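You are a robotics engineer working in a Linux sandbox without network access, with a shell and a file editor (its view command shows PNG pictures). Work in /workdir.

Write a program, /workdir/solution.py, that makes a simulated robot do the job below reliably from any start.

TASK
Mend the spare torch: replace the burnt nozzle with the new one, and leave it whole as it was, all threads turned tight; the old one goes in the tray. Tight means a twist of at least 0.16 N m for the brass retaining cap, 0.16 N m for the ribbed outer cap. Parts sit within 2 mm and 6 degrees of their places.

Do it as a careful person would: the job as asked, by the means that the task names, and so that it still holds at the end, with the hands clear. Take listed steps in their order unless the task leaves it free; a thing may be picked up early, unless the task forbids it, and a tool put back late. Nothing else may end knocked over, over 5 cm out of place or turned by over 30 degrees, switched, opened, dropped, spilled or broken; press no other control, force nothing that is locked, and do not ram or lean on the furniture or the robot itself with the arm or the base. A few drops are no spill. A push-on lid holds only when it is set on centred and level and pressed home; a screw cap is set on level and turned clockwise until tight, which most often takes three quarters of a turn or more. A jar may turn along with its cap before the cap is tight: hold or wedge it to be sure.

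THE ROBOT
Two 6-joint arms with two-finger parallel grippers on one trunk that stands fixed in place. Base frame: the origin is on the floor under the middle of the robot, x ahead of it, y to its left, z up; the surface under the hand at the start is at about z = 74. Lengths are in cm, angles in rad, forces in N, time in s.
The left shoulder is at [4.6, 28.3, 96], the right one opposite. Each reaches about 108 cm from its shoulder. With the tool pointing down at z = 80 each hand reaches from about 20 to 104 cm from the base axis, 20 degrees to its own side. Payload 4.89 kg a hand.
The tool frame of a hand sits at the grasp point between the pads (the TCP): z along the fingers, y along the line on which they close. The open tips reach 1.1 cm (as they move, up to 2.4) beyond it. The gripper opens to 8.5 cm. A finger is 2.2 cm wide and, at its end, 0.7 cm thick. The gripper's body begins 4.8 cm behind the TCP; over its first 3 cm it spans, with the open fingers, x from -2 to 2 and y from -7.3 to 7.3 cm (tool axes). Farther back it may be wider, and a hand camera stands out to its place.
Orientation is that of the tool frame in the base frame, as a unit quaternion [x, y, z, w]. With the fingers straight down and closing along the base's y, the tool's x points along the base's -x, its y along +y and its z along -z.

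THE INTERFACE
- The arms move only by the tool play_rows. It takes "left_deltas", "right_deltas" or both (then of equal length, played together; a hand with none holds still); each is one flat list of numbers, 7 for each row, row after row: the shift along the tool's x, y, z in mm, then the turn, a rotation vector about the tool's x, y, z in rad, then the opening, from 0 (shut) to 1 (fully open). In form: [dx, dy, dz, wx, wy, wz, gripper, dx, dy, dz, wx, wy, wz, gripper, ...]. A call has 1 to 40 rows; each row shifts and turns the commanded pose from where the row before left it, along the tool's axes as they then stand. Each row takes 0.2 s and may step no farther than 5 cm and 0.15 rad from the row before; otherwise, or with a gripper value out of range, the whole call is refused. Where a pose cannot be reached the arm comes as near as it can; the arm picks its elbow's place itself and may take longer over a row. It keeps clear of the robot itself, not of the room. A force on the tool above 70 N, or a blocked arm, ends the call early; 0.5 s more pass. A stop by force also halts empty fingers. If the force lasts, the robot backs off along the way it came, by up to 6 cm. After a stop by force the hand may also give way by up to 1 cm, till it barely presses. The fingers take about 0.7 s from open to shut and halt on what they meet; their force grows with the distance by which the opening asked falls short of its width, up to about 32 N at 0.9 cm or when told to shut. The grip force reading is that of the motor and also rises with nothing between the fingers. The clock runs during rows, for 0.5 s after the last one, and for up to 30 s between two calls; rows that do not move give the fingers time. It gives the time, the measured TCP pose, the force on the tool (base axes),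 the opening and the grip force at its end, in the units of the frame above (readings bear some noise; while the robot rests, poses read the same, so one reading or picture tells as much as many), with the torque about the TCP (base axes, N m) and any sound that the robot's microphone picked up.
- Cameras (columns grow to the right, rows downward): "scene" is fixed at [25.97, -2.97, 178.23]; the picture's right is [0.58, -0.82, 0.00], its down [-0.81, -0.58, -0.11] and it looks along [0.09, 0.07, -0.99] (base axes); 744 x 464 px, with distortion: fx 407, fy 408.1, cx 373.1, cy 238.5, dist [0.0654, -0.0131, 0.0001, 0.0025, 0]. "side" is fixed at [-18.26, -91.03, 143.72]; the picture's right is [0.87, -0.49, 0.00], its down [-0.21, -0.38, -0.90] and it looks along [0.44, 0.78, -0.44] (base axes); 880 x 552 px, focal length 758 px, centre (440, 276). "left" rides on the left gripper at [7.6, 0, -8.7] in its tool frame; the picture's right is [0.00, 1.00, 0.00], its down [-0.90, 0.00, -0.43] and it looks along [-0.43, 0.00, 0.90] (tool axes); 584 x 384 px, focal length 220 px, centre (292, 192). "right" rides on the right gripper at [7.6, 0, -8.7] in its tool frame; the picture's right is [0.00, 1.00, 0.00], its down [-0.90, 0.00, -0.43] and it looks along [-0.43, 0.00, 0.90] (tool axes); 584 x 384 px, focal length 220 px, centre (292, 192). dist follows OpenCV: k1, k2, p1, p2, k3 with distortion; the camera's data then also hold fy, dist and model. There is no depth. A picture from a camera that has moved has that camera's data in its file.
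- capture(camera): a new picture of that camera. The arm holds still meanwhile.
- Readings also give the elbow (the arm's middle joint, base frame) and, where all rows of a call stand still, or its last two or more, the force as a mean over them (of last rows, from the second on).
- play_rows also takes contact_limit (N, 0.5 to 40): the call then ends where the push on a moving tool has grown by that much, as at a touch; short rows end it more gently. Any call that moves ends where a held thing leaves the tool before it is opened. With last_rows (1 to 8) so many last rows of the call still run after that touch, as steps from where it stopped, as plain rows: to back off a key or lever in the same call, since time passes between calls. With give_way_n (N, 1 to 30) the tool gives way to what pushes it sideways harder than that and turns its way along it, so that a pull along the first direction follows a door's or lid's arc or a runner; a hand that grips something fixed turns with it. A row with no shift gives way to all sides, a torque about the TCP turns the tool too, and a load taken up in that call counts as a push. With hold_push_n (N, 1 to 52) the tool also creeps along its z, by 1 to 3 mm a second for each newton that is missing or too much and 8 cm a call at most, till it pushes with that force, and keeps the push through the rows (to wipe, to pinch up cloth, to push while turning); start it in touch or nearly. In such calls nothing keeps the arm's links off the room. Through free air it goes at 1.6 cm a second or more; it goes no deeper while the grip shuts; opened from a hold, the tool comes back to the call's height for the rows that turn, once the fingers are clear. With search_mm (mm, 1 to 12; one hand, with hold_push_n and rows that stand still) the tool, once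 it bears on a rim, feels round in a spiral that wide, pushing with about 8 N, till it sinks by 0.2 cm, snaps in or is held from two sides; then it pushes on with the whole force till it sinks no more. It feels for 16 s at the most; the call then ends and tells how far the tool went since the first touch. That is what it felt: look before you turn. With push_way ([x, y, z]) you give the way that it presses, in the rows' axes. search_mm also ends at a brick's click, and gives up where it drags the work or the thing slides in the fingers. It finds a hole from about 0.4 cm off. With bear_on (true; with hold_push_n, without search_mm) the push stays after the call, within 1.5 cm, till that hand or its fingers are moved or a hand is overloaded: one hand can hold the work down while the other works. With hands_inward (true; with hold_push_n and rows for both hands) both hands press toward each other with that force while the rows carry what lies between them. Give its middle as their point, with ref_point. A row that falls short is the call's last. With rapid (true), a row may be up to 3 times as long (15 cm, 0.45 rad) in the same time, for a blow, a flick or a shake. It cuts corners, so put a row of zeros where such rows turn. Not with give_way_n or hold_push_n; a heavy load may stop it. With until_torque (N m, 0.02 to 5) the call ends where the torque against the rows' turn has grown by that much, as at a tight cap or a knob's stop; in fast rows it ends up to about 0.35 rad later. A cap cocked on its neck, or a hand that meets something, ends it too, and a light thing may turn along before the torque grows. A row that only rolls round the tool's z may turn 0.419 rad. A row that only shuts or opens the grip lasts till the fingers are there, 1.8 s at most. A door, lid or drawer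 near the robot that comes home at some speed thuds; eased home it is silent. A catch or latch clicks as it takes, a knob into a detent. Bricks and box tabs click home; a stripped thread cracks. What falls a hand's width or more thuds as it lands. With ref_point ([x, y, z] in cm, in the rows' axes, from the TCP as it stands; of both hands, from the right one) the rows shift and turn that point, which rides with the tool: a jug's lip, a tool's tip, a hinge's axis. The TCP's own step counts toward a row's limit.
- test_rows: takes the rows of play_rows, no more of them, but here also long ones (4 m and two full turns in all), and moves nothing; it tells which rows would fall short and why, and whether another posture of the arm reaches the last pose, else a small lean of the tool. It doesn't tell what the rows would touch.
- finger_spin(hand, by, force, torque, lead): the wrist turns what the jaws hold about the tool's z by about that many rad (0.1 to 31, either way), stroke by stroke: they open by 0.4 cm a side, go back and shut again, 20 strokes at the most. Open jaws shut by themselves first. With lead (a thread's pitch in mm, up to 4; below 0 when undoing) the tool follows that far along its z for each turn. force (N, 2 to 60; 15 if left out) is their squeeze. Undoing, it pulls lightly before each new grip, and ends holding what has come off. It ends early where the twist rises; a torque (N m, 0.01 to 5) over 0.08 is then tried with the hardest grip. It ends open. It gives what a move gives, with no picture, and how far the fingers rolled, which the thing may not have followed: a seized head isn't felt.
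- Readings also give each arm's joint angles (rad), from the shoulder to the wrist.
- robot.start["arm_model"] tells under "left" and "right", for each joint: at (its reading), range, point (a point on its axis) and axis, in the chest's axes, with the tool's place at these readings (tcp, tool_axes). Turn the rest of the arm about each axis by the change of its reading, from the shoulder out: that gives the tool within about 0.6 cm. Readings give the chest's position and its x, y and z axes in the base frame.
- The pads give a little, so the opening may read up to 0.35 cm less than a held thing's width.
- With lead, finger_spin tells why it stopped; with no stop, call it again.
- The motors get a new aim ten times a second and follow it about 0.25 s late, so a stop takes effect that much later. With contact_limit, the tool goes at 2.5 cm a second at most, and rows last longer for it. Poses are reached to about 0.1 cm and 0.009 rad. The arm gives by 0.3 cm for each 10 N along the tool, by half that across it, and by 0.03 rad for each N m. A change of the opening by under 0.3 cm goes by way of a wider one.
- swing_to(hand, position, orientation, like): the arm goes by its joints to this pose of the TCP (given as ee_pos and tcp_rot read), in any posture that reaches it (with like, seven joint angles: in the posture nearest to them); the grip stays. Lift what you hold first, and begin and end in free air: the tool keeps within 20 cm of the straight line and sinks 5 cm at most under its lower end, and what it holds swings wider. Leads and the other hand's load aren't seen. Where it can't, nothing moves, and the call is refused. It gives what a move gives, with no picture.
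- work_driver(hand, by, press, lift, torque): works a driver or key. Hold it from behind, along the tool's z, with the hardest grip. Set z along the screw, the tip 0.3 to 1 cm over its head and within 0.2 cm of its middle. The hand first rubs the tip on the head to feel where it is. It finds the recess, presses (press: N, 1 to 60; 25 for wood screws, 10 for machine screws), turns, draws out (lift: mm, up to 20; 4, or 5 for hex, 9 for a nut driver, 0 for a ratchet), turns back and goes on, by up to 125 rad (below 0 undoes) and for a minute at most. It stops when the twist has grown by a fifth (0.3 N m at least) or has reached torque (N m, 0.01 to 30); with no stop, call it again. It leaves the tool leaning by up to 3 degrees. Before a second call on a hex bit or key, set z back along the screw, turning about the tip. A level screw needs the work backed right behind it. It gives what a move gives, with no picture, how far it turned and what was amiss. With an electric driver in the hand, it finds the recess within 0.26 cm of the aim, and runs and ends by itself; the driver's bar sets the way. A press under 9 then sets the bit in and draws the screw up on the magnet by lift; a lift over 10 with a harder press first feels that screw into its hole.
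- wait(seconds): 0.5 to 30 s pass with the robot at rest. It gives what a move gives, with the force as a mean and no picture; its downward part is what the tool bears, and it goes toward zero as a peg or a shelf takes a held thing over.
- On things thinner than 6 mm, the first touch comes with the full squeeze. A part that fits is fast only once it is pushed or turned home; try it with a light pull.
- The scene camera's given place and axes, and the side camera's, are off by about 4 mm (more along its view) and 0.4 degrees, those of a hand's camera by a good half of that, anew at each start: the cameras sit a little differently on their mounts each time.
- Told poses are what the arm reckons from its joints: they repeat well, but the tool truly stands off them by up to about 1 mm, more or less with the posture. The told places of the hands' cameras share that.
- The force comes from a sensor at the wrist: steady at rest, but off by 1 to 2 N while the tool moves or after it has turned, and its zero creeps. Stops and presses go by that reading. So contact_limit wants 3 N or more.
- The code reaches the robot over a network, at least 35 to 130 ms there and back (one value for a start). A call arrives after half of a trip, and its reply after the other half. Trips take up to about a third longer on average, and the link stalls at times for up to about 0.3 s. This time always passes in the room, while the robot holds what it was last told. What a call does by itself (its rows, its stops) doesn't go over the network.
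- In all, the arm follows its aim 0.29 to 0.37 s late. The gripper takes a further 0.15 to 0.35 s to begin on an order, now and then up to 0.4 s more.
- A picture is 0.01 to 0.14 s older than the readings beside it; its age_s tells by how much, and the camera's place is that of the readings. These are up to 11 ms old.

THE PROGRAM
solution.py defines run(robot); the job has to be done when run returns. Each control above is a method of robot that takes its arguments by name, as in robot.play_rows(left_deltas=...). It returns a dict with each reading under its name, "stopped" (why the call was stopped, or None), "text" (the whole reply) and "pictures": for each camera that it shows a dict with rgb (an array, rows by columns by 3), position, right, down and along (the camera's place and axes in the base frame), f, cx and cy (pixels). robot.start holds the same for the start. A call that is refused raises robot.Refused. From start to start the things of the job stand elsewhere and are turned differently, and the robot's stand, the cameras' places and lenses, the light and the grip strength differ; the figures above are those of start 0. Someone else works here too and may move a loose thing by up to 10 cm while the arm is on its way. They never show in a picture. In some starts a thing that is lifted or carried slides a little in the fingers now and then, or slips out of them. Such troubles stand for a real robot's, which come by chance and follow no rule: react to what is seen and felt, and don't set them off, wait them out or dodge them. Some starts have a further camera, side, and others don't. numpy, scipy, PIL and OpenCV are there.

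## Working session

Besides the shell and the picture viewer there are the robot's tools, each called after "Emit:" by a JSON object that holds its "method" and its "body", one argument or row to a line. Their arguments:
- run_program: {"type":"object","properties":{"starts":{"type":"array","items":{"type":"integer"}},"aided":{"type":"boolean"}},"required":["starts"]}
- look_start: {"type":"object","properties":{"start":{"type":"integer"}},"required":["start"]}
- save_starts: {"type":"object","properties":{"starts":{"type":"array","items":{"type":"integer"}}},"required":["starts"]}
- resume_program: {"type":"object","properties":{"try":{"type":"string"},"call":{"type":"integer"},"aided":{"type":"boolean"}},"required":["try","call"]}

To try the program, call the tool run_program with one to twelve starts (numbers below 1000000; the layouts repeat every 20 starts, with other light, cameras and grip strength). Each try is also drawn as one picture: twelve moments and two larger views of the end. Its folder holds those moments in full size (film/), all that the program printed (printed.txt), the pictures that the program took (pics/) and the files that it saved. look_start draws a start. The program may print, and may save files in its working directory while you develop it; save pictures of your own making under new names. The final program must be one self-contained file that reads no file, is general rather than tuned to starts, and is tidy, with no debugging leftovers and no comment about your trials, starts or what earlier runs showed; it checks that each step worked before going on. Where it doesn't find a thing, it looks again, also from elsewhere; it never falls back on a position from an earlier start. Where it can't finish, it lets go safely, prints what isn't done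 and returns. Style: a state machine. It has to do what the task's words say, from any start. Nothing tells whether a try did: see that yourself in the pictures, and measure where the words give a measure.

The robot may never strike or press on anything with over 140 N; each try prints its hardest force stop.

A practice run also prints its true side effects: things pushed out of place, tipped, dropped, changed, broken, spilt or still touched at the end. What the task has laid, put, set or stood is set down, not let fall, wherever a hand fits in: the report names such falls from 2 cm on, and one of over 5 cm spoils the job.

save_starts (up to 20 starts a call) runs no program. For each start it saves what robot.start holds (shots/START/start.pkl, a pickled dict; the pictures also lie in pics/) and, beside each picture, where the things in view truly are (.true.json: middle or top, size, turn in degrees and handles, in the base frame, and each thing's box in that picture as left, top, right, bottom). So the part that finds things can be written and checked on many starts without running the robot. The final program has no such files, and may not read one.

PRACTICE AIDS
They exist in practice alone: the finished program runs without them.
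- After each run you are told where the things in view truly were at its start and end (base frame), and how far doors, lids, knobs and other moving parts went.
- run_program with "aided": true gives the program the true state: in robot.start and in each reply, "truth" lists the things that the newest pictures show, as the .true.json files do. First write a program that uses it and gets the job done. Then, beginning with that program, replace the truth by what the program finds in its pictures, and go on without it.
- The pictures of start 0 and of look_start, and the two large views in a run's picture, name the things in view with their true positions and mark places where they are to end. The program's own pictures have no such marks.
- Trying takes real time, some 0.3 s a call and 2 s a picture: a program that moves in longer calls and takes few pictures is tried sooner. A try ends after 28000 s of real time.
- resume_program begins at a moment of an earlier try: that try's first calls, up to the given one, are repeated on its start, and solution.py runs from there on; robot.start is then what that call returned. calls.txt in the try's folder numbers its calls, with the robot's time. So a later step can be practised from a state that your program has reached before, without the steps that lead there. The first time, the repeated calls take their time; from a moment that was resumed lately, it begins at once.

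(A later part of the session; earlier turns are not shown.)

View /workdir/pics/m1.png

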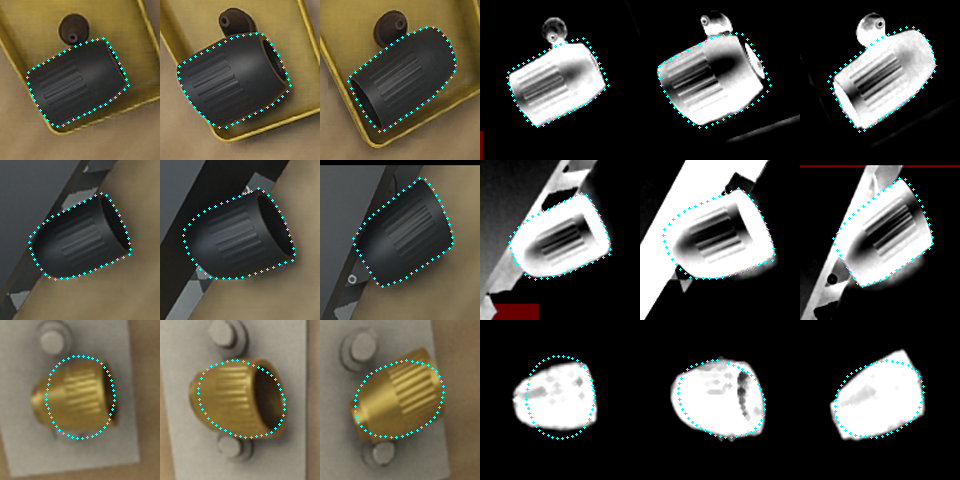

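```bash
cd /workdir && ls && wc -l src/*.py && cat dev/build.sh && cat src/p1.py
```

```text
dev
pics
runs
shots
solution.py
src
start0
  428 src/p1.py
  124 src/p2.py
  210 src/p3.py
  635 src/p4.py
 1397 total
#!/bin/bash
# build.sh final | dev [extra python line]
cd /workdir
cat src/p1.py src/p2.py src/p3.py src/p4.py > solution.py
if [ "$1" != final ]; then echo "$2" >> solution.py; cat dev/wrap.py >> solution.py; [ -n "$3" ] && cat $3 >> solution.py; fi
python -c "import ast;ast.parse(open('solution.py').read())" && wc -l solution.py
"""Mend the spare torch: swap its burnt nozzle for the new one and close it up tight.

The left hand does the work, guided by its own camera and by touch; the right one keeps away.
Lengths are in cm and angles in rad, in the base frame unless a comment says otherwise.
"""
from collections import Counter
from dataclasses import dataclass
from enum import Enum, auto
from itertools import islice, product

import cv2
import numpy as np
from scipy.optimize import least_squares, minimize
from scipy.spatial.transform import Rotation

UP = np.array([0.0, 0.0, 1.0])
CELL = 0.4
CELLS = np.dstack(np.meshgrid(np.arange(10, 85, CELL), np.arange(-70, 70, CELL), [0.0], indexing="ij"))


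class GiveUp(Exception):
    """The job cannot go on."""


class Dropped(Exception):
    """The part has left the fingers."""


class Blocked(Exception):
    """The arm did not get where it was sent."""


def unit(v):
    return v / np.linalg.norm(v, axis=-1, keepdims=True)


def turn(vector):
    return Rotation.from_rotvec(vector).as_matrix()


def heading(angle):
    return np.array([np.cos(angle), np.sin(angle), 0.0])


def leaning(tilt, angle):
    """The unit vector that leans by tilt from the vertical toward a heading."""
    return np.cos(tilt) * UP + np.sin(tilt) * heading(angle)


def at(xy, z):
    return np.array([xy[0], xy[1], z], float)


def apart(a, b):
    """Distance in plan view."""
    return np.linalg.norm(np.asarray(a)[..., :2] - np.asarray(b)[..., :2], axis=-1)


def ramp(x, zero, one):
    return np.clip((x - zero) / (one - zero), 0, 1)


def disc(radius):
    return cv2.getStructuringElement(cv2.MORPH_ELLIPSE, (2 * radius + 1,) * 2)


# ---------------------------------------------------------------- what the things look like

# How well a pixel fits each material, from log(R/G), log(G/B) and log(G) relative to the wood.
INKS = {
    "wood": lambda r, y, g: ramp(abs(r), 0.12, 0.06) * ramp(abs(y), 0.16, 0.09) * ramp(g, -0.95, -0.7),
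    "blue": lambda r, y, g: ramp(r + y, -0.3, -0.85),
    "yellow": lambda r, y, g: ramp(y, 0.12, 0.32) * ramp(r, 0.2, 0.1),
    "grey": lambda r, y, g: ramp(r + y, -0.08, -0.24) * ramp(r + y, -0.7, -0.5) * ramp(g, -0.7, -0.45),
    "copper": lambda r, y, g: ramp(r - 0.6 * np.clip(y - 0.22, 0, 0.15), 0.02, 0.24),
    "brass": lambda r, y, g: ramp(y + np.clip(-0.4 * g - 0.2, 0, 0.25), 0.05, 0.33) * ramp(r - y, 0.2, 0.05),
    "black": lambda r, y, g: ramp(g, -0.35, -0.95) * ramp(r + y, 0.02, -0.16) * ramp(r + y, -0.9, -0.65),
    "burnt": lambda r, y, g: np.maximum(ramp(g, -0.4, -0.95) * ramp(r, -0.12, -0.04) * ramp(y, 0.5, 0.2),
                                        0.7 * ramp(r, 0.08, 0.24)),
}
SHINY = ("copper", "brass")


@dataclass(frozen=True)
class Part:
    """A turned part; heights count from its open foot."""
    name: str
    ink: str
    shape: tuple  # convex pieces, each a run of (radius, height) rings
    collar: float  # height of the straight stretch at its foot
    grip: float  # height of the finger tips when it is held from above
    seat: float  # height of its foot over the table in the whole torch
    under: float  # height of the torch with this part off
    lies: float  # its tilt when it rests on its side
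    threaded: bool = False

    @property
    def radius(self):
        return self.shape[0][0][0]

    @property
    def width(self):
        return 2 * self.radius

    @property
    def height(self):
        return self.shape[-1][-1][1]


NOZZLE_SHAPE = (((1.2, 0), (1.2, 1.15)), ((1.0, 1.15), (0.83, 2.1), (0.6, 2.75), (0.33, 3.2)))
BURNT = Part("burnt nozzle", "burnt", NOZZLE_SHAPE, 1.15, 0.17, 10.2, 12.6, 1.92)
NOZZLE = Part("new nozzle", "copper", NOZZLE_SHAPE, 1.15, 0.17, 10.2, 12.6, 1.92)
BRASS = Part("brass retaining cap", "brass", (((2.0, 0), (2.0, 2.1), (1.65, 3.9)), ((1.3, 3.9), (1.25, 4.5))),
             2.1, 0.3, 7.83, 13.4, 1.57, True)
SHIELD = Part("torch shield", "copper", (((1.65, 0), (1.65, 1.05)), ((1.4, 1.05), (0.52, 2.3))),
              1.05, 0.17, 11.73, 13.4, 2.3)
OUTER = Part("ribbed outer cap", "black", (((2.6, 0), (2.58, 4.2), (2.4, 5.3), (2.05, 6.45)),),
             4.2, 1.5, 6.63, 14.03, 1.57, True)
TORCH_HEIGHT = SHIELD.seat + SHIELD.height
COLUMN_RADIUS = 3.2


@dataclass(frozen=True)
class Slab:
    """A flat rectangular thing."""
    name: str
    ink: str
    size: tuple
    height: float


BASE = Slab("torch", "blue", (10.0, 12.4), 2.4)
TRAY = Slab("tray", "yellow", (14.0, 11.0), 2.8)
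BOARD = Slab("peg board", "grey", (13.0, 9.0), 0.5)
TRAY_FLOOR = 0.4
LEAFLET_HEIGHT = 27.5
PEG_OFFSET, PEG_RADIUS, PEG_SHOULDER, PEG_HEIGHT = 2.75, 1.15, 1.3, 2.1
LEVELS = (0, BOARD.height, PEG_SHOULDER, BASE.height)  # what a loose part may rest on
UPRIGHT = 0.17  # the tilt up to which a part counts as standing


@dataclass
class Pose:
    """Where a part is: its middle, the direction from foot to tip, and how well the pictures agree."""
    middle: np.ndarray
    axis: np.ndarray
    match: float = 1.0

    @property
    def tilt(self):
        return float(np.arccos(np.clip(self.axis[2], -1, 1)))

    @property
    def heading(self):
        return float(np.arctan2(self.axis[1], self.axis[0]))

    def across(self):
        """Two unit vectors square to the axis, the second one level."""
        level = heading(self.heading + np.pi / 2)
        return np.array([np.cross(level, self.axis), level])


def surface(part, pose):
    """Points on the rings of each convex piece of the part."""
    angles = np.arange(32) * np.pi / 16
    circle = np.c_[np.cos(angles), np.sin(angles)] @ pose.across()
    return [np.vstack([pose.middle + r * circle + (h - part.height / 2) * pose.axis for r, h in piece])
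            for piece in part.shape]


def rest_height(part, tilt):
    """How high the part's middle is over its lowest point."""
    return max(r * abs(np.sin(tilt)) - (h - part.height / 2) * np.cos(tilt) for piece in part.shape for r, h in piece)


# ---------------------------------------------------------------- seeing

class View:
    """A picture of the hand's camera, with its colours taken relative to the bench's wood."""

    def __init__(self, picture, opening, mount, wood=None):
        self.picture, self.inks = picture, {}
        self.focal = picture["f"]
        self.centre = np.array([picture["cx"], picture["cy"]]) - 0.5
        self.remount(mount)
        red, green, blue = cv2.split(np.log(cv2.GaussianBlur(np.float32(picture["rgb"]), (0, 0), 0.6) + 8))
        tone = np.dstack([red - green, green - blue, green])
        pixels = tone[:200:3, ::3].reshape(-1, 3)
        self.wood = np.median(pixels, 0) if wood is None else wood
        for _ in range(3):
            alike = np.abs(pixels[:, :2] - self.wood[:2]).max(1) < 0.08
            if alike.sum() > 300:
                self.wood = np.median(pixels[alike], 0)
        self.tone = tone - self.wood
        row, column = np.indices(green.shape)
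        between_fingers = (np.abs(column - self.centre[0]) < 9.7 * opening - 22) & (row < 315)
        self.sight = np.pad(np.uint8((row < 195 + 2 * opening) | between_fingers)[2:-2, 2:-2], 2)

    def remount(self, mount):
        """Correct the camera's told place by a shift and a turn in its own axes."""
        axes = np.column_stack([self.picture[key] for key in ("right", "down", "along")])
        self.origin = np.asarray(self.picture["position"]) + axes @ mount[:3]
        self.axes = axes @ turn(mount[3:])

    def project(self, points):
        local = (points - self.origin) @ self.axes
        return local[..., :2] / np.maximum(local[..., 2:], 0.5) * self.focal + self.centre

    def scale(self, point):
        """Pixels per cm at a point."""
        return self.focal / max((point - self.origin) @ self.axes[:, 2], 0.5)

    def cast(self, pixel, z):
        ray = self.axes @ np.append((pixel - self.centre) / self.focal, 1)
        return self.origin + ray * (z - self.origin[2]) / ray[2]

    def hide(self, points):
        """Disregard what lies behind the hull of these points."""
        cv2.fillConvexPoly(self.sight, cv2.convexHull(np.int32(self.project(points))), 0)

    def shows(self, pixels):
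        """Which pixels lie inside the picture, clear of the gripper and not hidden."""
        index = np.clip(np.int32(pixels + 0.5), 0, np.array(self.sight.shape[::-1]) - 1)
        return self.sight[index[..., 1], index[..., 0]] > 0

    def ink(self, name):
        if name not in self.inks:
            ink = np.float32(INKS[name](*cv2.split(self.tone)))
            if name in SHINY:  # glare takes the colour from flat faces, so a bright streak beside the ink counts too
                light = np.float32(self.tone @ (0.6, 0, 1))
                streaks = cv2.morphologyEx(np.maximum(light, 0.05), cv2.MORPH_TOPHAT, disc(5))
                glare = ramp(streaks, 0.1, 0.22) * ramp(cv2.dilate(ink, disc(5)), 0.6, 0.9)
                ink = cv2.morphologyEx(np.maximum(ink, glare), cv2.MORPH_CLOSE, disc(1))
            self.inks[name] = ink
        return self.inks[name]

    def read(self, name, pixels):
        """An ink at a table of pixels."""
        return cv2.remap(self.ink(name), np.float32(pixels), None, cv2.INTER_LINEAR)

    def sample(self, name, points):
        """An ink at a table of points, and whether each is in sight."""
        pixels = self.project(points)
        shown = self.shows(pixels)
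        return self.read(name, pixels) * shown, shown


def find_bore(view, guess, reach):
    """The pixel of the dark bore in the shield's flat tip, within reach of a guess."""
    red = np.float32(view.picture["rgb"][..., 0]) + 10
    pixel, scale = view.project(guess), view.scale(guess)
    soft = cv2.GaussianBlur(np.log(red), (0, 0), 0.12 * scale)
    grid = np.float32(np.dstack(np.meshgrid(np.arange(red.shape[1]), np.arange(red.shape[0]))))
    around = view.project(guess + 0.42 * np.array([heading(k * np.pi / 4) for k in range(8)])) - pixel
    ring = np.min([cv2.remap(soft, np.float32(grid + step), None, cv2.INTER_LINEAR) for step in around], 0)
    coppery = cv2.GaussianBlur(view.ink("copper"), (0, 0), 0.6 * scale) > 0.2
    depth = (ring - soft) * coppery * (apart(grid, pixel) < reach * scale)
    best = np.unravel_index(depth.argmax(), depth.shape)
    if depth[best] < 0.15:
        return None
    light, dark, pixel = np.exp(ring[best]), np.exp(soft[best]), grid[best]
    for _ in range(3):
        weight = np.clip((light - red) / (light - dark) - 0.15, 0, 0.7) * (apart(grid, pixel) < 0.4 * scale)
        pixel = np.tensordot(weight, grid, 2) / weight.sum()
    return pixel


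def fit_mount(sightings, tip, slack):
    """The torch's tip, whose height is known to within slack, and the camera's mounting error."""
    def misses(x):
        for view, _ in sightings:
            view.remount(x[3:])
        pixels = [(view.project(x[:3]) - pixel) / 0.3 for view, pixel in sightings]
        return np.concatenate(pixels + [[(x[2] - tip[2]) / slack], x[3:6] / 0.3, x[6:] / 0.006])

    fit = least_squares(misses, np.r_[tip, np.zeros(6)], loss="soft_l1", f_scale=2.0, x_scale=[1] * 6 + [0.02] * 3)
    return fit.x[:3], fit.x[3:], 0.3 * np.median(np.abs(fit.fun[:-7]))


def plan_view(views, ink, z):
    """An ink over the bench's cells at height z, a layer for each view, masked where it is out of sight."""
    values, shown = zip(*(view.sample(ink, CELLS + z * UP) for view in views))
    return np.ma.array(values, mask=np.logical_not(shown))


def box_distance(points, place, size):
    """Distance in plan view from the edge of a rectangle at (x, y, z, yaw), negative inside."""
    x, y = points[..., 0] - place[..., 0], points[..., 1] - place[..., 1]
    cos, sin, half = np.cos(place[..., 3]), np.sin(place[..., 3]), np.asarray(size) / 2
    along, across = np.abs(x * cos + y * sin) - half[..., 0], np.abs(y * cos - x * sin) - half[..., 1]
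    return np.hypot(np.maximum(along, 0), np.maximum(across, 0)) + np.minimum(np.maximum(along, across), 0)


def slab_match(views, slab, place, gap):
    """Ink just inside less ink just outside the slab's outline; place is (x, y, top, yaw)."""
    along = np.linspace(-0.8, 0.8, 20)
    edges, normals = [], []
    for k in range(4):
        normal, tangent = heading(place[3] + k * np.pi / 2), heading(place[3] + (k + 1) * np.pi / 2)
        edges.append(place[:3] + normal * slab.size[k % 2] / 2 + np.outer(along, tangent) * slab.size[1 - k % 2] / 2)
        normals.append([normal])
    edges, normals = np.array(edges), np.array(normals)
    total = count = 0
    for view, share in product(views, (0.4, 1.0)):
        wall_in_sight = ((view.origin - edges) * normals).sum(-1, keepdims=True) > 0
        rim = edges - wall_in_sight * slab.height * UP
        inner, inner_shown = view.sample(slab.ink, rim - normals * gap * share)
        outer, outer_shown = view.sample(slab.ink, rim + normals * gap * share)
        shown = inner_shown & outer_shown
        total, count = total + (inner - outer) * shown, count + shown
    return np.mean(total / np.maximum(count, 1))


def find_slab(views, slab, table):
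    """The slab's place as (x, y, top, yaw), or None if the views don't show it."""
    top = table + slab.height
    ink = np.float32(plan_view(views, slab.ink, top).mean(0).filled(0))
    patch, trials = CELLS[:57, :57] - CELLS[28, 28], []
    for yaw in np.arange(18) * np.pi / 18:
        edge = box_distance(patch, np.array([0, 0, 0, yaw]), slab.size)
        score = cv2.filter2D(ink, -1, np.float32(-np.sign(edge) * (np.abs(edge) < 1.4)))
        trials.append((score.max(), *CELLS.reshape(-1, 3)[score.argmax(), :2], top, yaw))
    place = np.array(max(trials)[1:])

    def moved(x):
        return place + [x[0], x[1], 0, x[2] / 6]

    for gap in (1.2, 0.5, 0.2):
        simplex = np.vstack([np.zeros(3), gap * np.eye(3)])
        place = moved(minimize(lambda x: -slab_match(views, slab, moved(x), gap), np.zeros(3), method="Nelder-Mead",
                               options={"initial_simplex": simplex, "xatol": gap / 50, "fatol": 1e-3}).x)
    return place if slab_match(views, slab, place, 0.9) > 0.55 else None


def outline(view, part, pose):
    """Points along the part's silhouette, and the outward normals of their pixels."""
    points, normals, hulls = [], [], []
    for piece in surface(part, pose):
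        corners = piece[cv2.convexHull(np.float32(view.project(piece)), returnPoints=False)[:, 0]]
        pixels = view.project(corners)
        sides = np.roll(pixels, -1, 0) - pixels
        lengths = np.linalg.norm(sides, axis=1) + 1e-9
        outward = np.c_[sides[:, 1], -sides[:, 0]] / lengths[:, None]
        run = np.r_[0, np.cumsum(lengths)]
        where = np.interp(np.linspace(0, run[-1], 48, endpoint=False), run, np.arange(len(run)))
        side = where.astype(int)
        points.append(corners[side] + (where - side)[:, None] * (np.roll(corners, -1, 0) - corners)[side])
        normals.append(outward[side])
        hulls.append((outward, (outward * pixels).sum(1)))
    points, normals = np.vstack(points), np.vstack(normals)
    pixels = view.project(points)
    keep = view.shows(pixels)
    for outward, offsets in hulls:
        keep &= (pixels @ outward.T - offsets).max(1) > -0.05
    return points[keep], normals[keep]


def silhouette_match(views, part, pose):
    """Overlap (0 to 1) of the part's silhouette with its ink, over the views that show it."""
    overlaps = []
    for view in views:
        middle, scale = view.project(pose.middle), view.scale(pose.middle)
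        if not view.shows(middle):
            continue
        step = (part.height + part.width) * scale / 64
        mask = np.zeros((96, 96), np.uint8)
        for piece in surface(part, pose):
            corners = cv2.convexHull(np.float32((view.project(piece) - middle) / step + 48))
            cv2.fillConvexPoly(mask, np.int32(corners * 16), 1, shift=4)
        pixels = middle + step * (np.dstack(np.meshgrid(np.arange(96), np.arange(96))) - 48)
        near = (cv2.distanceTransform(1 - mask, cv2.DIST_L2, 3) < 10) & view.shows(pixels)
        ink, mask = ramp(view.read(part.ink, pixels)[near], 0.25, 0.6), mask[near]
        overlaps.append((ink * mask).sum() / np.maximum(ink, mask).sum())
    if len(overlaps) < min(2, len(views)):
        return 0.0
    return float(np.average(overlaps, weights=np.square(overlaps) + 1e-6))


def refine(views, part, pose, free, reaches):
    """Pull the silhouette onto the ink's edges; free counts the open ones of x, y, z, heading and tilt."""
    steps = np.linspace(-1, 1, 25)
    for reach in reaches:
        rows, gaps, weights = [], [], []
        across = pose.across()
        for view in views:
            points, normals = outline(view, part, pose)
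            if len(points) < 10:
                continue
            pixels = view.project(points)
            offsets = steps * max(reach * view.scale(pose.middle), 2.0)
            line = pixels[:, None] + offsets[:, None] * normals[:, None]
            fall = sum(view.read(part.ink, line - d * normals[:, None]) - view.read(part.ink, line + d * normals[:, None])
                       for d in (0.8, 1.8)) / 2
            peak = (fall * (1 - 0.3 * steps ** 2)).argmax(1)
            height = fall[np.arange(len(peak)), peak]
            crest = np.clip(fall - 0.7 * height[:, None], 1e-9, None) * (np.abs(offsets - offsets[peak, None]) < 2)
            gaps.append((crest * offsets).sum(1) / crest.sum(1))
            weights.append(ramp(height, 0.15, 0.6) / (1 + (gaps[-1] / (0.4 * offsets[-1])) ** 2))
            motions = list(np.eye(3)) + [np.cross(axis, points - pose.middle) for axis in across]
            slopes = [((view.project(points + 0.01 * m) - pixels) * normals).sum(1) / 0.01 for m in motions[:free]]
            rows.append(np.column_stack(slopes + [np.ones(len(points))]))  # the last one takes up the edge's blur
        if not rows:
            break
        rows, gaps, weights = np.vstack(rows), np.concatenate(gaps), np.concatenate(weights)
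        damping = np.diag([20.0] * free + [0.1 * weights.sum() + 1])
        change = np.zeros(5)
        change[:free] = np.linalg.solve(rows.T * weights @ rows + damping, rows.T @ (weights * gaps))[:free]
        pose = Pose(pose.middle + change[:3], turn(change[3:] @ across) @ pose.axis)
    return Pose(pose.middle, pose.axis, silhouette_match(views, part, pose))


def fit_part(views, part, guess, table):
    """The pose of a part near a guess of its middle, whichever way up it is; one that is at rest is preferred."""
    middle = refine(views, part, Pose(guess, UP), 3, (1.2, 1.0, 0.8)).middle
    axes = [UP, -UP] + [leaning(tilt, k * np.pi / 6) for tilt in {0.7, 1.2, part.lies, 2.3} for k in range(12)]
    trials = [refine(views, part, Pose(middle, axis), 3, (0.8,)) for axis in axes]
    trials = trials[:2] + sorted(trials[2:], key=lambda pose: -pose.match)[:7]
    fits = []
    for trial in trials:
        pose = refine(views, part, trial, 5, (0.7, 0.6, 0.5, 0.4, 0.3, 0.3, 0.25, 0.25))
        stable = min((0, part.lies, np.pi), key=lambda tilt: abs(tilt - pose.tilt))
        for tilt, bonus in [(stable, 0.02 * (stable == 0))] + [(pose.tilt, -0.03)] * (pose.tilt > UPRIGHT):
            height = min(table + np.array(LEVELS) + rest_height(part, tilt), key=lambda z: abs(z - pose.middle[2]))
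            if tilt != stable and abs(height - pose.middle[2]) > 0.3:  # it hangs on something
                height = max(pose.middle[2], table + rest_height(part, tilt))
            fit = refine(views, part, Pose(at(pose.middle, height), leaning(tilt, pose.heading)), 2, (0.4, 0.3, 0.25))
            fits.append((fit.match + bonus, fit))
    return max(fits, key=lambda fit: fit[0])[1]
```

```bash
cd /workdir && cat src/p2.py src/p3.py
```

```text
# ---------------------------------------------------------------- the bench

def distance_map(mask):
    """For each cell, how far it is to the nearest one outside the mask."""
    return CELL * cv2.distanceTransform(np.uint8(mask), cv2.DIST_L2, 5)


def peaks(score, least, spacing):
    """The cells where a score peaks, best first."""
    while score.max() > least:
        cell = CELLS.reshape(-1, 3)[score.argmax()]
        yield cell
        score = np.where(apart(CELLS, cell) < spacing, least, score)


def look_up(cells, points):
    index = np.clip(np.int32((points - CELLS[0, 0])[:, :2] / CELL + 0.5), 0, np.array(cells.shape) - 1)
    return cells[index[:, 0], index[:, 1]]


class Bench:
    """What is known about the bench top and the things on it."""

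    def __init__(self):
        self.table = 74.0
        self.slabs, self.parts, self.clutter = {}, {}, []
        self.eccentricity = np.zeros(2)  # of the torch's axis from the middle of its base
        self.inland = np.zeros(CELLS.shape[:2])  # how far each cell lies within the free bench top
        self.open_air = np.full(CELLS.shape[:2], np.inf)  # how far it is from the big strange things

    @property
    def axis(self):
        return self.slabs[BASE][:2] + self.eccentricity

    def seated(self, part, lift=0.0):
        """The middle of a part on the torch, raised by lift from its seat."""
        return at(self.axis, self.table + part.seat + part.height / 2 + lift)

    def column(self):
        """Points around the upright body of the torch."""
        rings = ((COLUMN_RADIUS, BASE.height), (COLUMN_RADIUS, 4.5), (2.9, 11.5), (2.3, TORCH_HEIGHT))
        return np.array([at(self.axis, self.table + h) + r * heading(k * np.pi / 8) for r, h in rings for k in range(16)])

    def locate(self, views, slab):
        """Update a slab's place; tell whether the views show it."""
        place = find_slab(views, slab, self.table)
        if place is not None:
            self.slabs[slab] = place
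        return place is not None

    def map_out(self, views):
        """Find the bench top, and the big strange things on it that the hand has to keep away from."""
        wood = (plan_view(views, "wood", self.table).max(0).filled(0) > 0.5) | (self.inland > 0)
        for slab, place in self.slabs.items():
            wood |= box_distance(CELLS, place, slab.size) < 1.0
        wood = cv2.morphologyEx(np.uint8(wood), cv2.MORPH_OPEN, np.ones((7, 7)))
        wood = cv2.morphologyEx(np.pad(wood, 21), cv2.MORPH_CLOSE, np.ones((21, 21)))[21:-21, 21:-21] > 0
        strange = ~wood & (np.cumsum(wood, 0) > 0)
        self.inland = distance_map(np.pad(wood[1:-1, 1:-1], 1))
        self.open_air = distance_map(~strange) - distance_map(strange)

    def blocks(self, without):
        """The known things as upright blocks, one a row: x, y, top, yaw, length, width, rounding."""
        blocks = [(*self.axis, self.table + TORCH_HEIGHT, 0, 0, 0, COLUMN_RADIUS), (*self.slabs[BASE], *BASE.size, 0)]
        if TRAY in self.slabs:
            place = self.slabs[TRAY]
            for k in range(4):
                yaw = place[3] + k * np.pi / 2
                blocks.append((*place[:3] + heading(yaw) * (TRAY.size[k % 2] / 2 - 0.15), yaw, 0, TRAY.size[1 - k % 2], 0.2))
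        if BOARD in self.slabs:
            place = self.slabs[BOARD]
            blocks.append((*place, *BOARD.size, 0))
            for offset in (-PEG_OFFSET, PEG_OFFSET):
                blocks.append((*at(place[:3] + offset * heading(place[3]), self.table + PEG_HEIGHT), 0, 0, 0, PEG_RADIUS))
        for part, pose in self.parts.items():
            if part is not without:
                top = pose.middle + rest_height(part, np.pi - pose.tilt) * UP
                blocks.append((*top, pose.heading, part.height * np.sin(pose.tilt), 0, part.radius))
        return np.array(blocks + [(*at(spot, self.table + 4), 0, 0, 0, 3) for spot in self.clutter])

    def room(self, balls, without):
        """The least gap between the hand's balls and anything on the bench but one part."""
        centres, radii, weights = balls[:, :3], balls[:, 3], balls[:, 4]
        bottoms = centres[:, 2] - radii
        blocks = self.blocks(without)[:, None]
        beside = box_distance(centres, blocks[..., :4], blocks[..., 4:6]) - blocks[..., 6] - radii
        known = np.maximum(beside, (bottoms - blocks[..., 2]) * weights)
        # Strange things are taken to be like the leaflet: tall, with upright sides and a front that leans back.
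        heights = centres[:, 2] - self.table
        before_front = look_up(self.open_air, centres - np.outer(heights, (0.62, 0, 0))) - 0.15 * heights
        strange = np.max([look_up(self.open_air, centres), before_front, heights - LEAFLET_HEIGHT], 0) - 1.25 * radii + 0.8
        return min(known.min(), strange.min(), ((bottoms - self.table) * weights).min())

    def spots(self, part, shoulder):
        """Free places to set a part down, best first: roomy, far from the edge and handy for the arm."""
        gap = np.min([box_distance(CELLS, block[:4], block[4:6]) - block[6] for block in self.blocks(part)], 0)
        gap = np.minimum(gap, box_distance(CELLS, self.slabs[TRAY], TRAY.size))
        merit = (2 * np.minimum(gap, 6.5) + 0.6 * np.minimum(self.inland, 16) + np.minimum(CELLS[..., 0] - 31, 0)
                 - 0.12 * apart(CELLS, self.axis) - 0.3 * np.maximum(np.abs(apart(CELLS, shoulder) - 54) - 16, 0))
        free = np.minimum(gap, self.inland - 2) > part.radius + 2
        return peaks(np.where(free, merit, -10), -10, 6)

    def is_bare(self, view, spot):
        wood = plan_view([view], "wood", self.table)[0][apart(CELLS, spot) < 3.5]
        return wood.count() > 0 and wood.mean() > 0.9

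    def sightings(self, views, part, near):
        """Guesses of the part's middle from where its ink shows, the plainest and nearest first."""
        z = self.table + min(part.radius, part.height / 2)
        blur = 0.6 * part.radius / CELL
        layers = [np.float32(plan_view(views, part.ink, z + lift).min(0).filled(0)) for lift in (0, 2)]
        score = np.max([cv2.GaussianBlur(ink, (0, 0), blur) - cv2.GaussianBlur(ink, (0, 0), 3 * blur) for ink in layers], 0)
        for other, pose in self.parts.items():
            score[(apart(CELLS, pose.middle) < other.radius + 0.5) & (other is not part)] = 0
        if part is BRASS:  # it cannot be told from the yellow tray
            score[box_distance(CELLS, self.slabs[TRAY], TRAY.size) < 1] = 0
        score *= (score > 0.12) * (self.inland > 1.2) / (1 + apart(CELLS, near) / 25)
        return (at(cell, z) for cell in peaks(score, 0, part.width + 1))

    def in_tray(self, pose):
        inside = box_distance(pose.middle, self.slabs[TRAY], TRAY.size) < -1.0
        return inside and pose.middle[2] < self.table + TRAY.height


# ---------------------------------------------------------------- the hand

FULL_OPENING = 8.5
PLAY = 1.3  # by how much the open fingers are wider than a part
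ROLL_LIMIT = 2.8
CAMERA_OFFSET = 7.6
ARM_LENGTH, WRIST_LENGTH, WRIST_OFFSET, WRIST_RADIUS = 81.0, 24.2, 10.0, 5.5


def finger_reach(opening):
    """How far the finger tips stand beyond the TCP."""
    return np.sqrt(5.68 ** 2 - (opening / 2 - 0.55) ** 2) - 3.2


@dataclass
class Stance:
    """A pose of the tool."""
    position: np.ndarray
    axes: np.ndarray

    @property
    def back(self):
        """The direction from the fingers to the wrist."""
        return -self.axes[:, 2]

    def shifted(self, step):
        return Stance(self.position + step, self.axes)

    def at_height(self, z):
        return Stance(at(self.position, z), self.axes)

    def turned(self, rotation, pivot):
        return Stance(pivot + rotation @ (self.position - pivot), rotation @ self.axes)

    def resembles(self, other, distance, angle):
        return np.linalg.norm(self.position - other.position) < distance and np.abs(self.axes - other.axes).max() < angle


class Hand:
    """The left hand. Every move is reckoned from the measured pose."""

    def __init__(self, robot):
        self.robot = robot
        model = robot.start["arm_model"]["left"]
        points = np.array(model["point"])
        self.pivot = robot.start["chest position"] + points[0] @ robot.start["chest axes"]
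        self.sidestep = (points[0] - points[6]) @ model["axis"][1]
        self.aim = FULL_OPENING
        self.load, self.span, self.offset = None, 0.0, np.zeros(3)
        self.note(robot.start)

    def note(self, reply):
        self.now = Stance(np.array(reply["left_ee_pos"]), Rotation.from_quat(reply["left_tcp_rot"]).as_matrix())
        self.roll = reply["left_joint angles"][6]
        self.opening = reply["left_opening"]
        self.twist = reply["left_moment"][2]
        self.stopped = reply["stopped"] or ""

    def wrist(self, position, back):
        """The places of the wrist's three joints, from the hand to the forearm."""
        centre = position + WRIST_LENGTH * back
        x, y, _ = centre - self.pivot
        elbow_axis = heading(np.arctan2(y, x) + np.arcsin(min(self.sidestep / np.hypot(x, y), 1)) + np.pi / 2)
        middle = centre - WRIST_OFFSET * unit(np.cross(elbow_axis, back))
        return centre, middle, middle + self.sidestep * elbow_axis

    def stance(self, position, roll=0.0, back=UP):
        """The tool's pose with the last joint at the angle roll."""
        centre, middle, _ = self.wrist(position, back)
        x = turn(roll * back) @ unit(middle - centre)
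        return Stance(position, np.column_stack([x, np.cross(x, back), -back]))

    def roll_of(self, stance):
        centre, middle, _ = self.wrist(stance.position, stance.back)
        x, y, _ = (middle - centre) @ stance.axes
        return np.arctan2(y, x)

    def gripping(self, part, middle, roll=0.0):
        """The pose in which an upright part is gripped from above."""
        return self.stance(middle + (part.grip + finger_reach(part.width) - part.height / 2) * UP, roll)

    def carrying(self, middle, roll=0.0):
        """The pose that brings the middle of the held, upright part to a place."""
        return self.stance(middle - self.stance(middle, roll).axes @ self.offset, roll)

    def balls(self, stance, openings):
        """Hand and wrist as balls, one a row: x, y, z, radius, and how much a cm of room beneath counts."""
        local = [(0, 0, -7.2, 2.6, 1), (0, 5.3, -6.5, 2.1, 1), (0, -5.3, -6.5, 2.1, 1),
                 (0, 0, -11, 4.2, 1), (0, 0, -17, 4.5, 1), (8.1, 0, -9.8, 3, 1)]
        finger = ((-0.75, 0.35, 0.35, 0.35), (0, 0.35, 0.35, 0.35), (0.75, 0.35, 0.35, 0.35),
                  (-0.5, 0.6, 1.9, 0.6), (0.5, 0.6, 1.9, 0.6), (0, 1.0, 3.8, 1.3), (0, 1.8, 5.8, 1.8))
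        for opening, side, (x, out, up, radius) in product(openings, (-1, 1), finger):
            local.append((x, side * (opening / 2 + out), finger_reach(opening) - up, radius, 10))
        balls = np.array(local, float)
        balls[:, :3] = stance.position + balls[:, :3] @ stance.axes.T
        return np.vstack([balls] + [(*joint, WRIST_RADIUS, 0.5) for joint in self.wrist(stance.position, stance.back)])

    def leeway(self, stance):
        """Roughly how far the pose is from the robot's own body, the end of its reach and the last joint's stops."""
        centre, _, forearm = self.wrist(stance.position, stance.back)
        return min(apart(centre, self.pivot) - 26, apart(centre, self.pivot * (1, -1, 1)) - 24, centre[0] - 22,
                   ARM_LENGTH - np.linalg.norm(forearm - self.pivot), 10 * (ROLL_LIMIT + 0.1 - abs(self.roll_of(stance))))

    def is_near(self, point):
        """Whether a point of the bench is about within reach."""
        return self.leeway(self.stance(point + 10 * UP)) > -3

    def way(self, start, goal, count):
        """The poses along a straight move of count steps, with the last joint turning evenly."""
        return list(map(self.stance, np.linspace(start.position, goal.position, count + 1),
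                        np.linspace(self.roll_of(start), self.roll_of(goal), count + 1),
                        unit(np.linspace(start.back, goal.back, count + 1))))

    def rows(self, start, goal, count):
        way = self.way(start, goal, count)
        return [[*10 * (b.position - a.position) @ a.axes, *Rotation.from_matrix(a.axes.T @ b.axes).as_rotvec()]
                for a, b in zip(way, way[1:])]

    def flatten(self, rows):
        return [float(value) for row in rows for value in (*row, self.aim / FULL_OPENING)]

    def can_reach(self, *stances):
        """Whether the arm can go through these poses, one after the other."""
        rows = [row for a, b in zip((self.now,) + stances, stances) for row in self.rows(a, b, 3)]
        try:
            return "fall short" not in self.robot.test_rows(left_deltas=self.flatten(rows))["text"]
        except self.robot.Refused:
            return False

    def play(self, rows, **options):
        """Play rows; tell whether they were stopped early."""
        for first in range(0, len(rows), 40):
            self.note(self.robot.play_rows(left_deltas=self.flatten(rows[first:first + 40]), **options))
            if self.load and (self.opening < self.span - 0.6 or "left the tool" in self.stopped):
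                raise Dropped
            if self.stopped:
                return True
        return False

    def glide(self, goal, step, rest=0, **options):
        """Go straight to a pose in rows of at most step; tell whether that was stopped early."""
        count = int(np.linalg.norm(goal.position - self.now.position) / step) + 1
        rows = self.rows(self.now, goal, count)
        while np.linalg.norm(np.array(rows)[:, 3:], axis=1).max() > 0.145:
            count += 1 + count // 4
            rows = self.rows(self.now, goal, count)
        return self.play(rows + [[0] * 6] * rest, **options)

    def move(self, goal, step=4.0):
        """Go to a pose through free air."""
        for _ in range(3):
            if self.glide(goal, step, rest=1):
                raise Blocked(self.stopped)
            if self.now.resembles(goal, 0.5, 0.04):
                return
        raise Blocked("the arm falls short")

    def rise(self, z):
        if self.now.position[2] < z - 0.5:
            self.move(self.now.at_height(z), 2.5)

    def feel(self, goal, step=0.2, force=4.0):
        """Creep to a pose, correcting the course on the way; tell whether something was touched first."""
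        way = self.now.position - goal.position
        if apart(self.now.position, goal.position) < 0.6:
            way *= UP
        legs = int(np.linalg.norm(way) / (7 * step)) + 1
        return any(self.glide(goal.shifted(way * left / legs), step, contact_limit=force) for left in reversed(range(legs)))

    def spin(self, roll, pitch=0.0, **options):
        """Turn the last joint to an angle, following a right-hand thread; tell by how much it turned."""
        before = self.roll
        count = int(abs(roll - before) / 0.41) + 1
        angle = (roll - before) / count
        if abs(angle) > 0.03:
            self.play([[0, 0, -10 * pitch * angle / (2 * np.pi), 0, 0, -angle]] * count, **options)
        return self.roll - before

    def open(self, opening):
        self.load = None
        opening = min(opening, FULL_OPENING)
        if opening != self.aim:
            self.aim = opening
            self.play([[0] * 6])

    def grasp(self, part, middle, span=None):
        """Shut the fingers on a part and check that it is between them; span is its breadth in an odd grip."""
        least = 0.7 * min(part.width, part.height) if span else part.width - 0.5
        most = (span or part.width) + 0.5
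        self.open(0)
        if self.opening > most:
            self.play([[0] * 6] * 3)
        if not least < self.opening < most:
            self.open(max(most, self.opening) + PLAY)
            raise Dropped
        self.load, self.span = part, self.opening
        self.offset = (middle - self.now.position) @ self.now.axes * (1, 0, 1)

    def release(self):
        self.open(max(self.span, self.load.width) + PLAY)

    def still_holds(self):
        """Let the fingers finish closing, and tell whether the part is still between them."""
        part, self.load = self.load, None
        self.play([[0] * 6] * 4)
        if self.opening > 0.5:
            self.load, self.span = part, self.opening
        return self.load is not None
```

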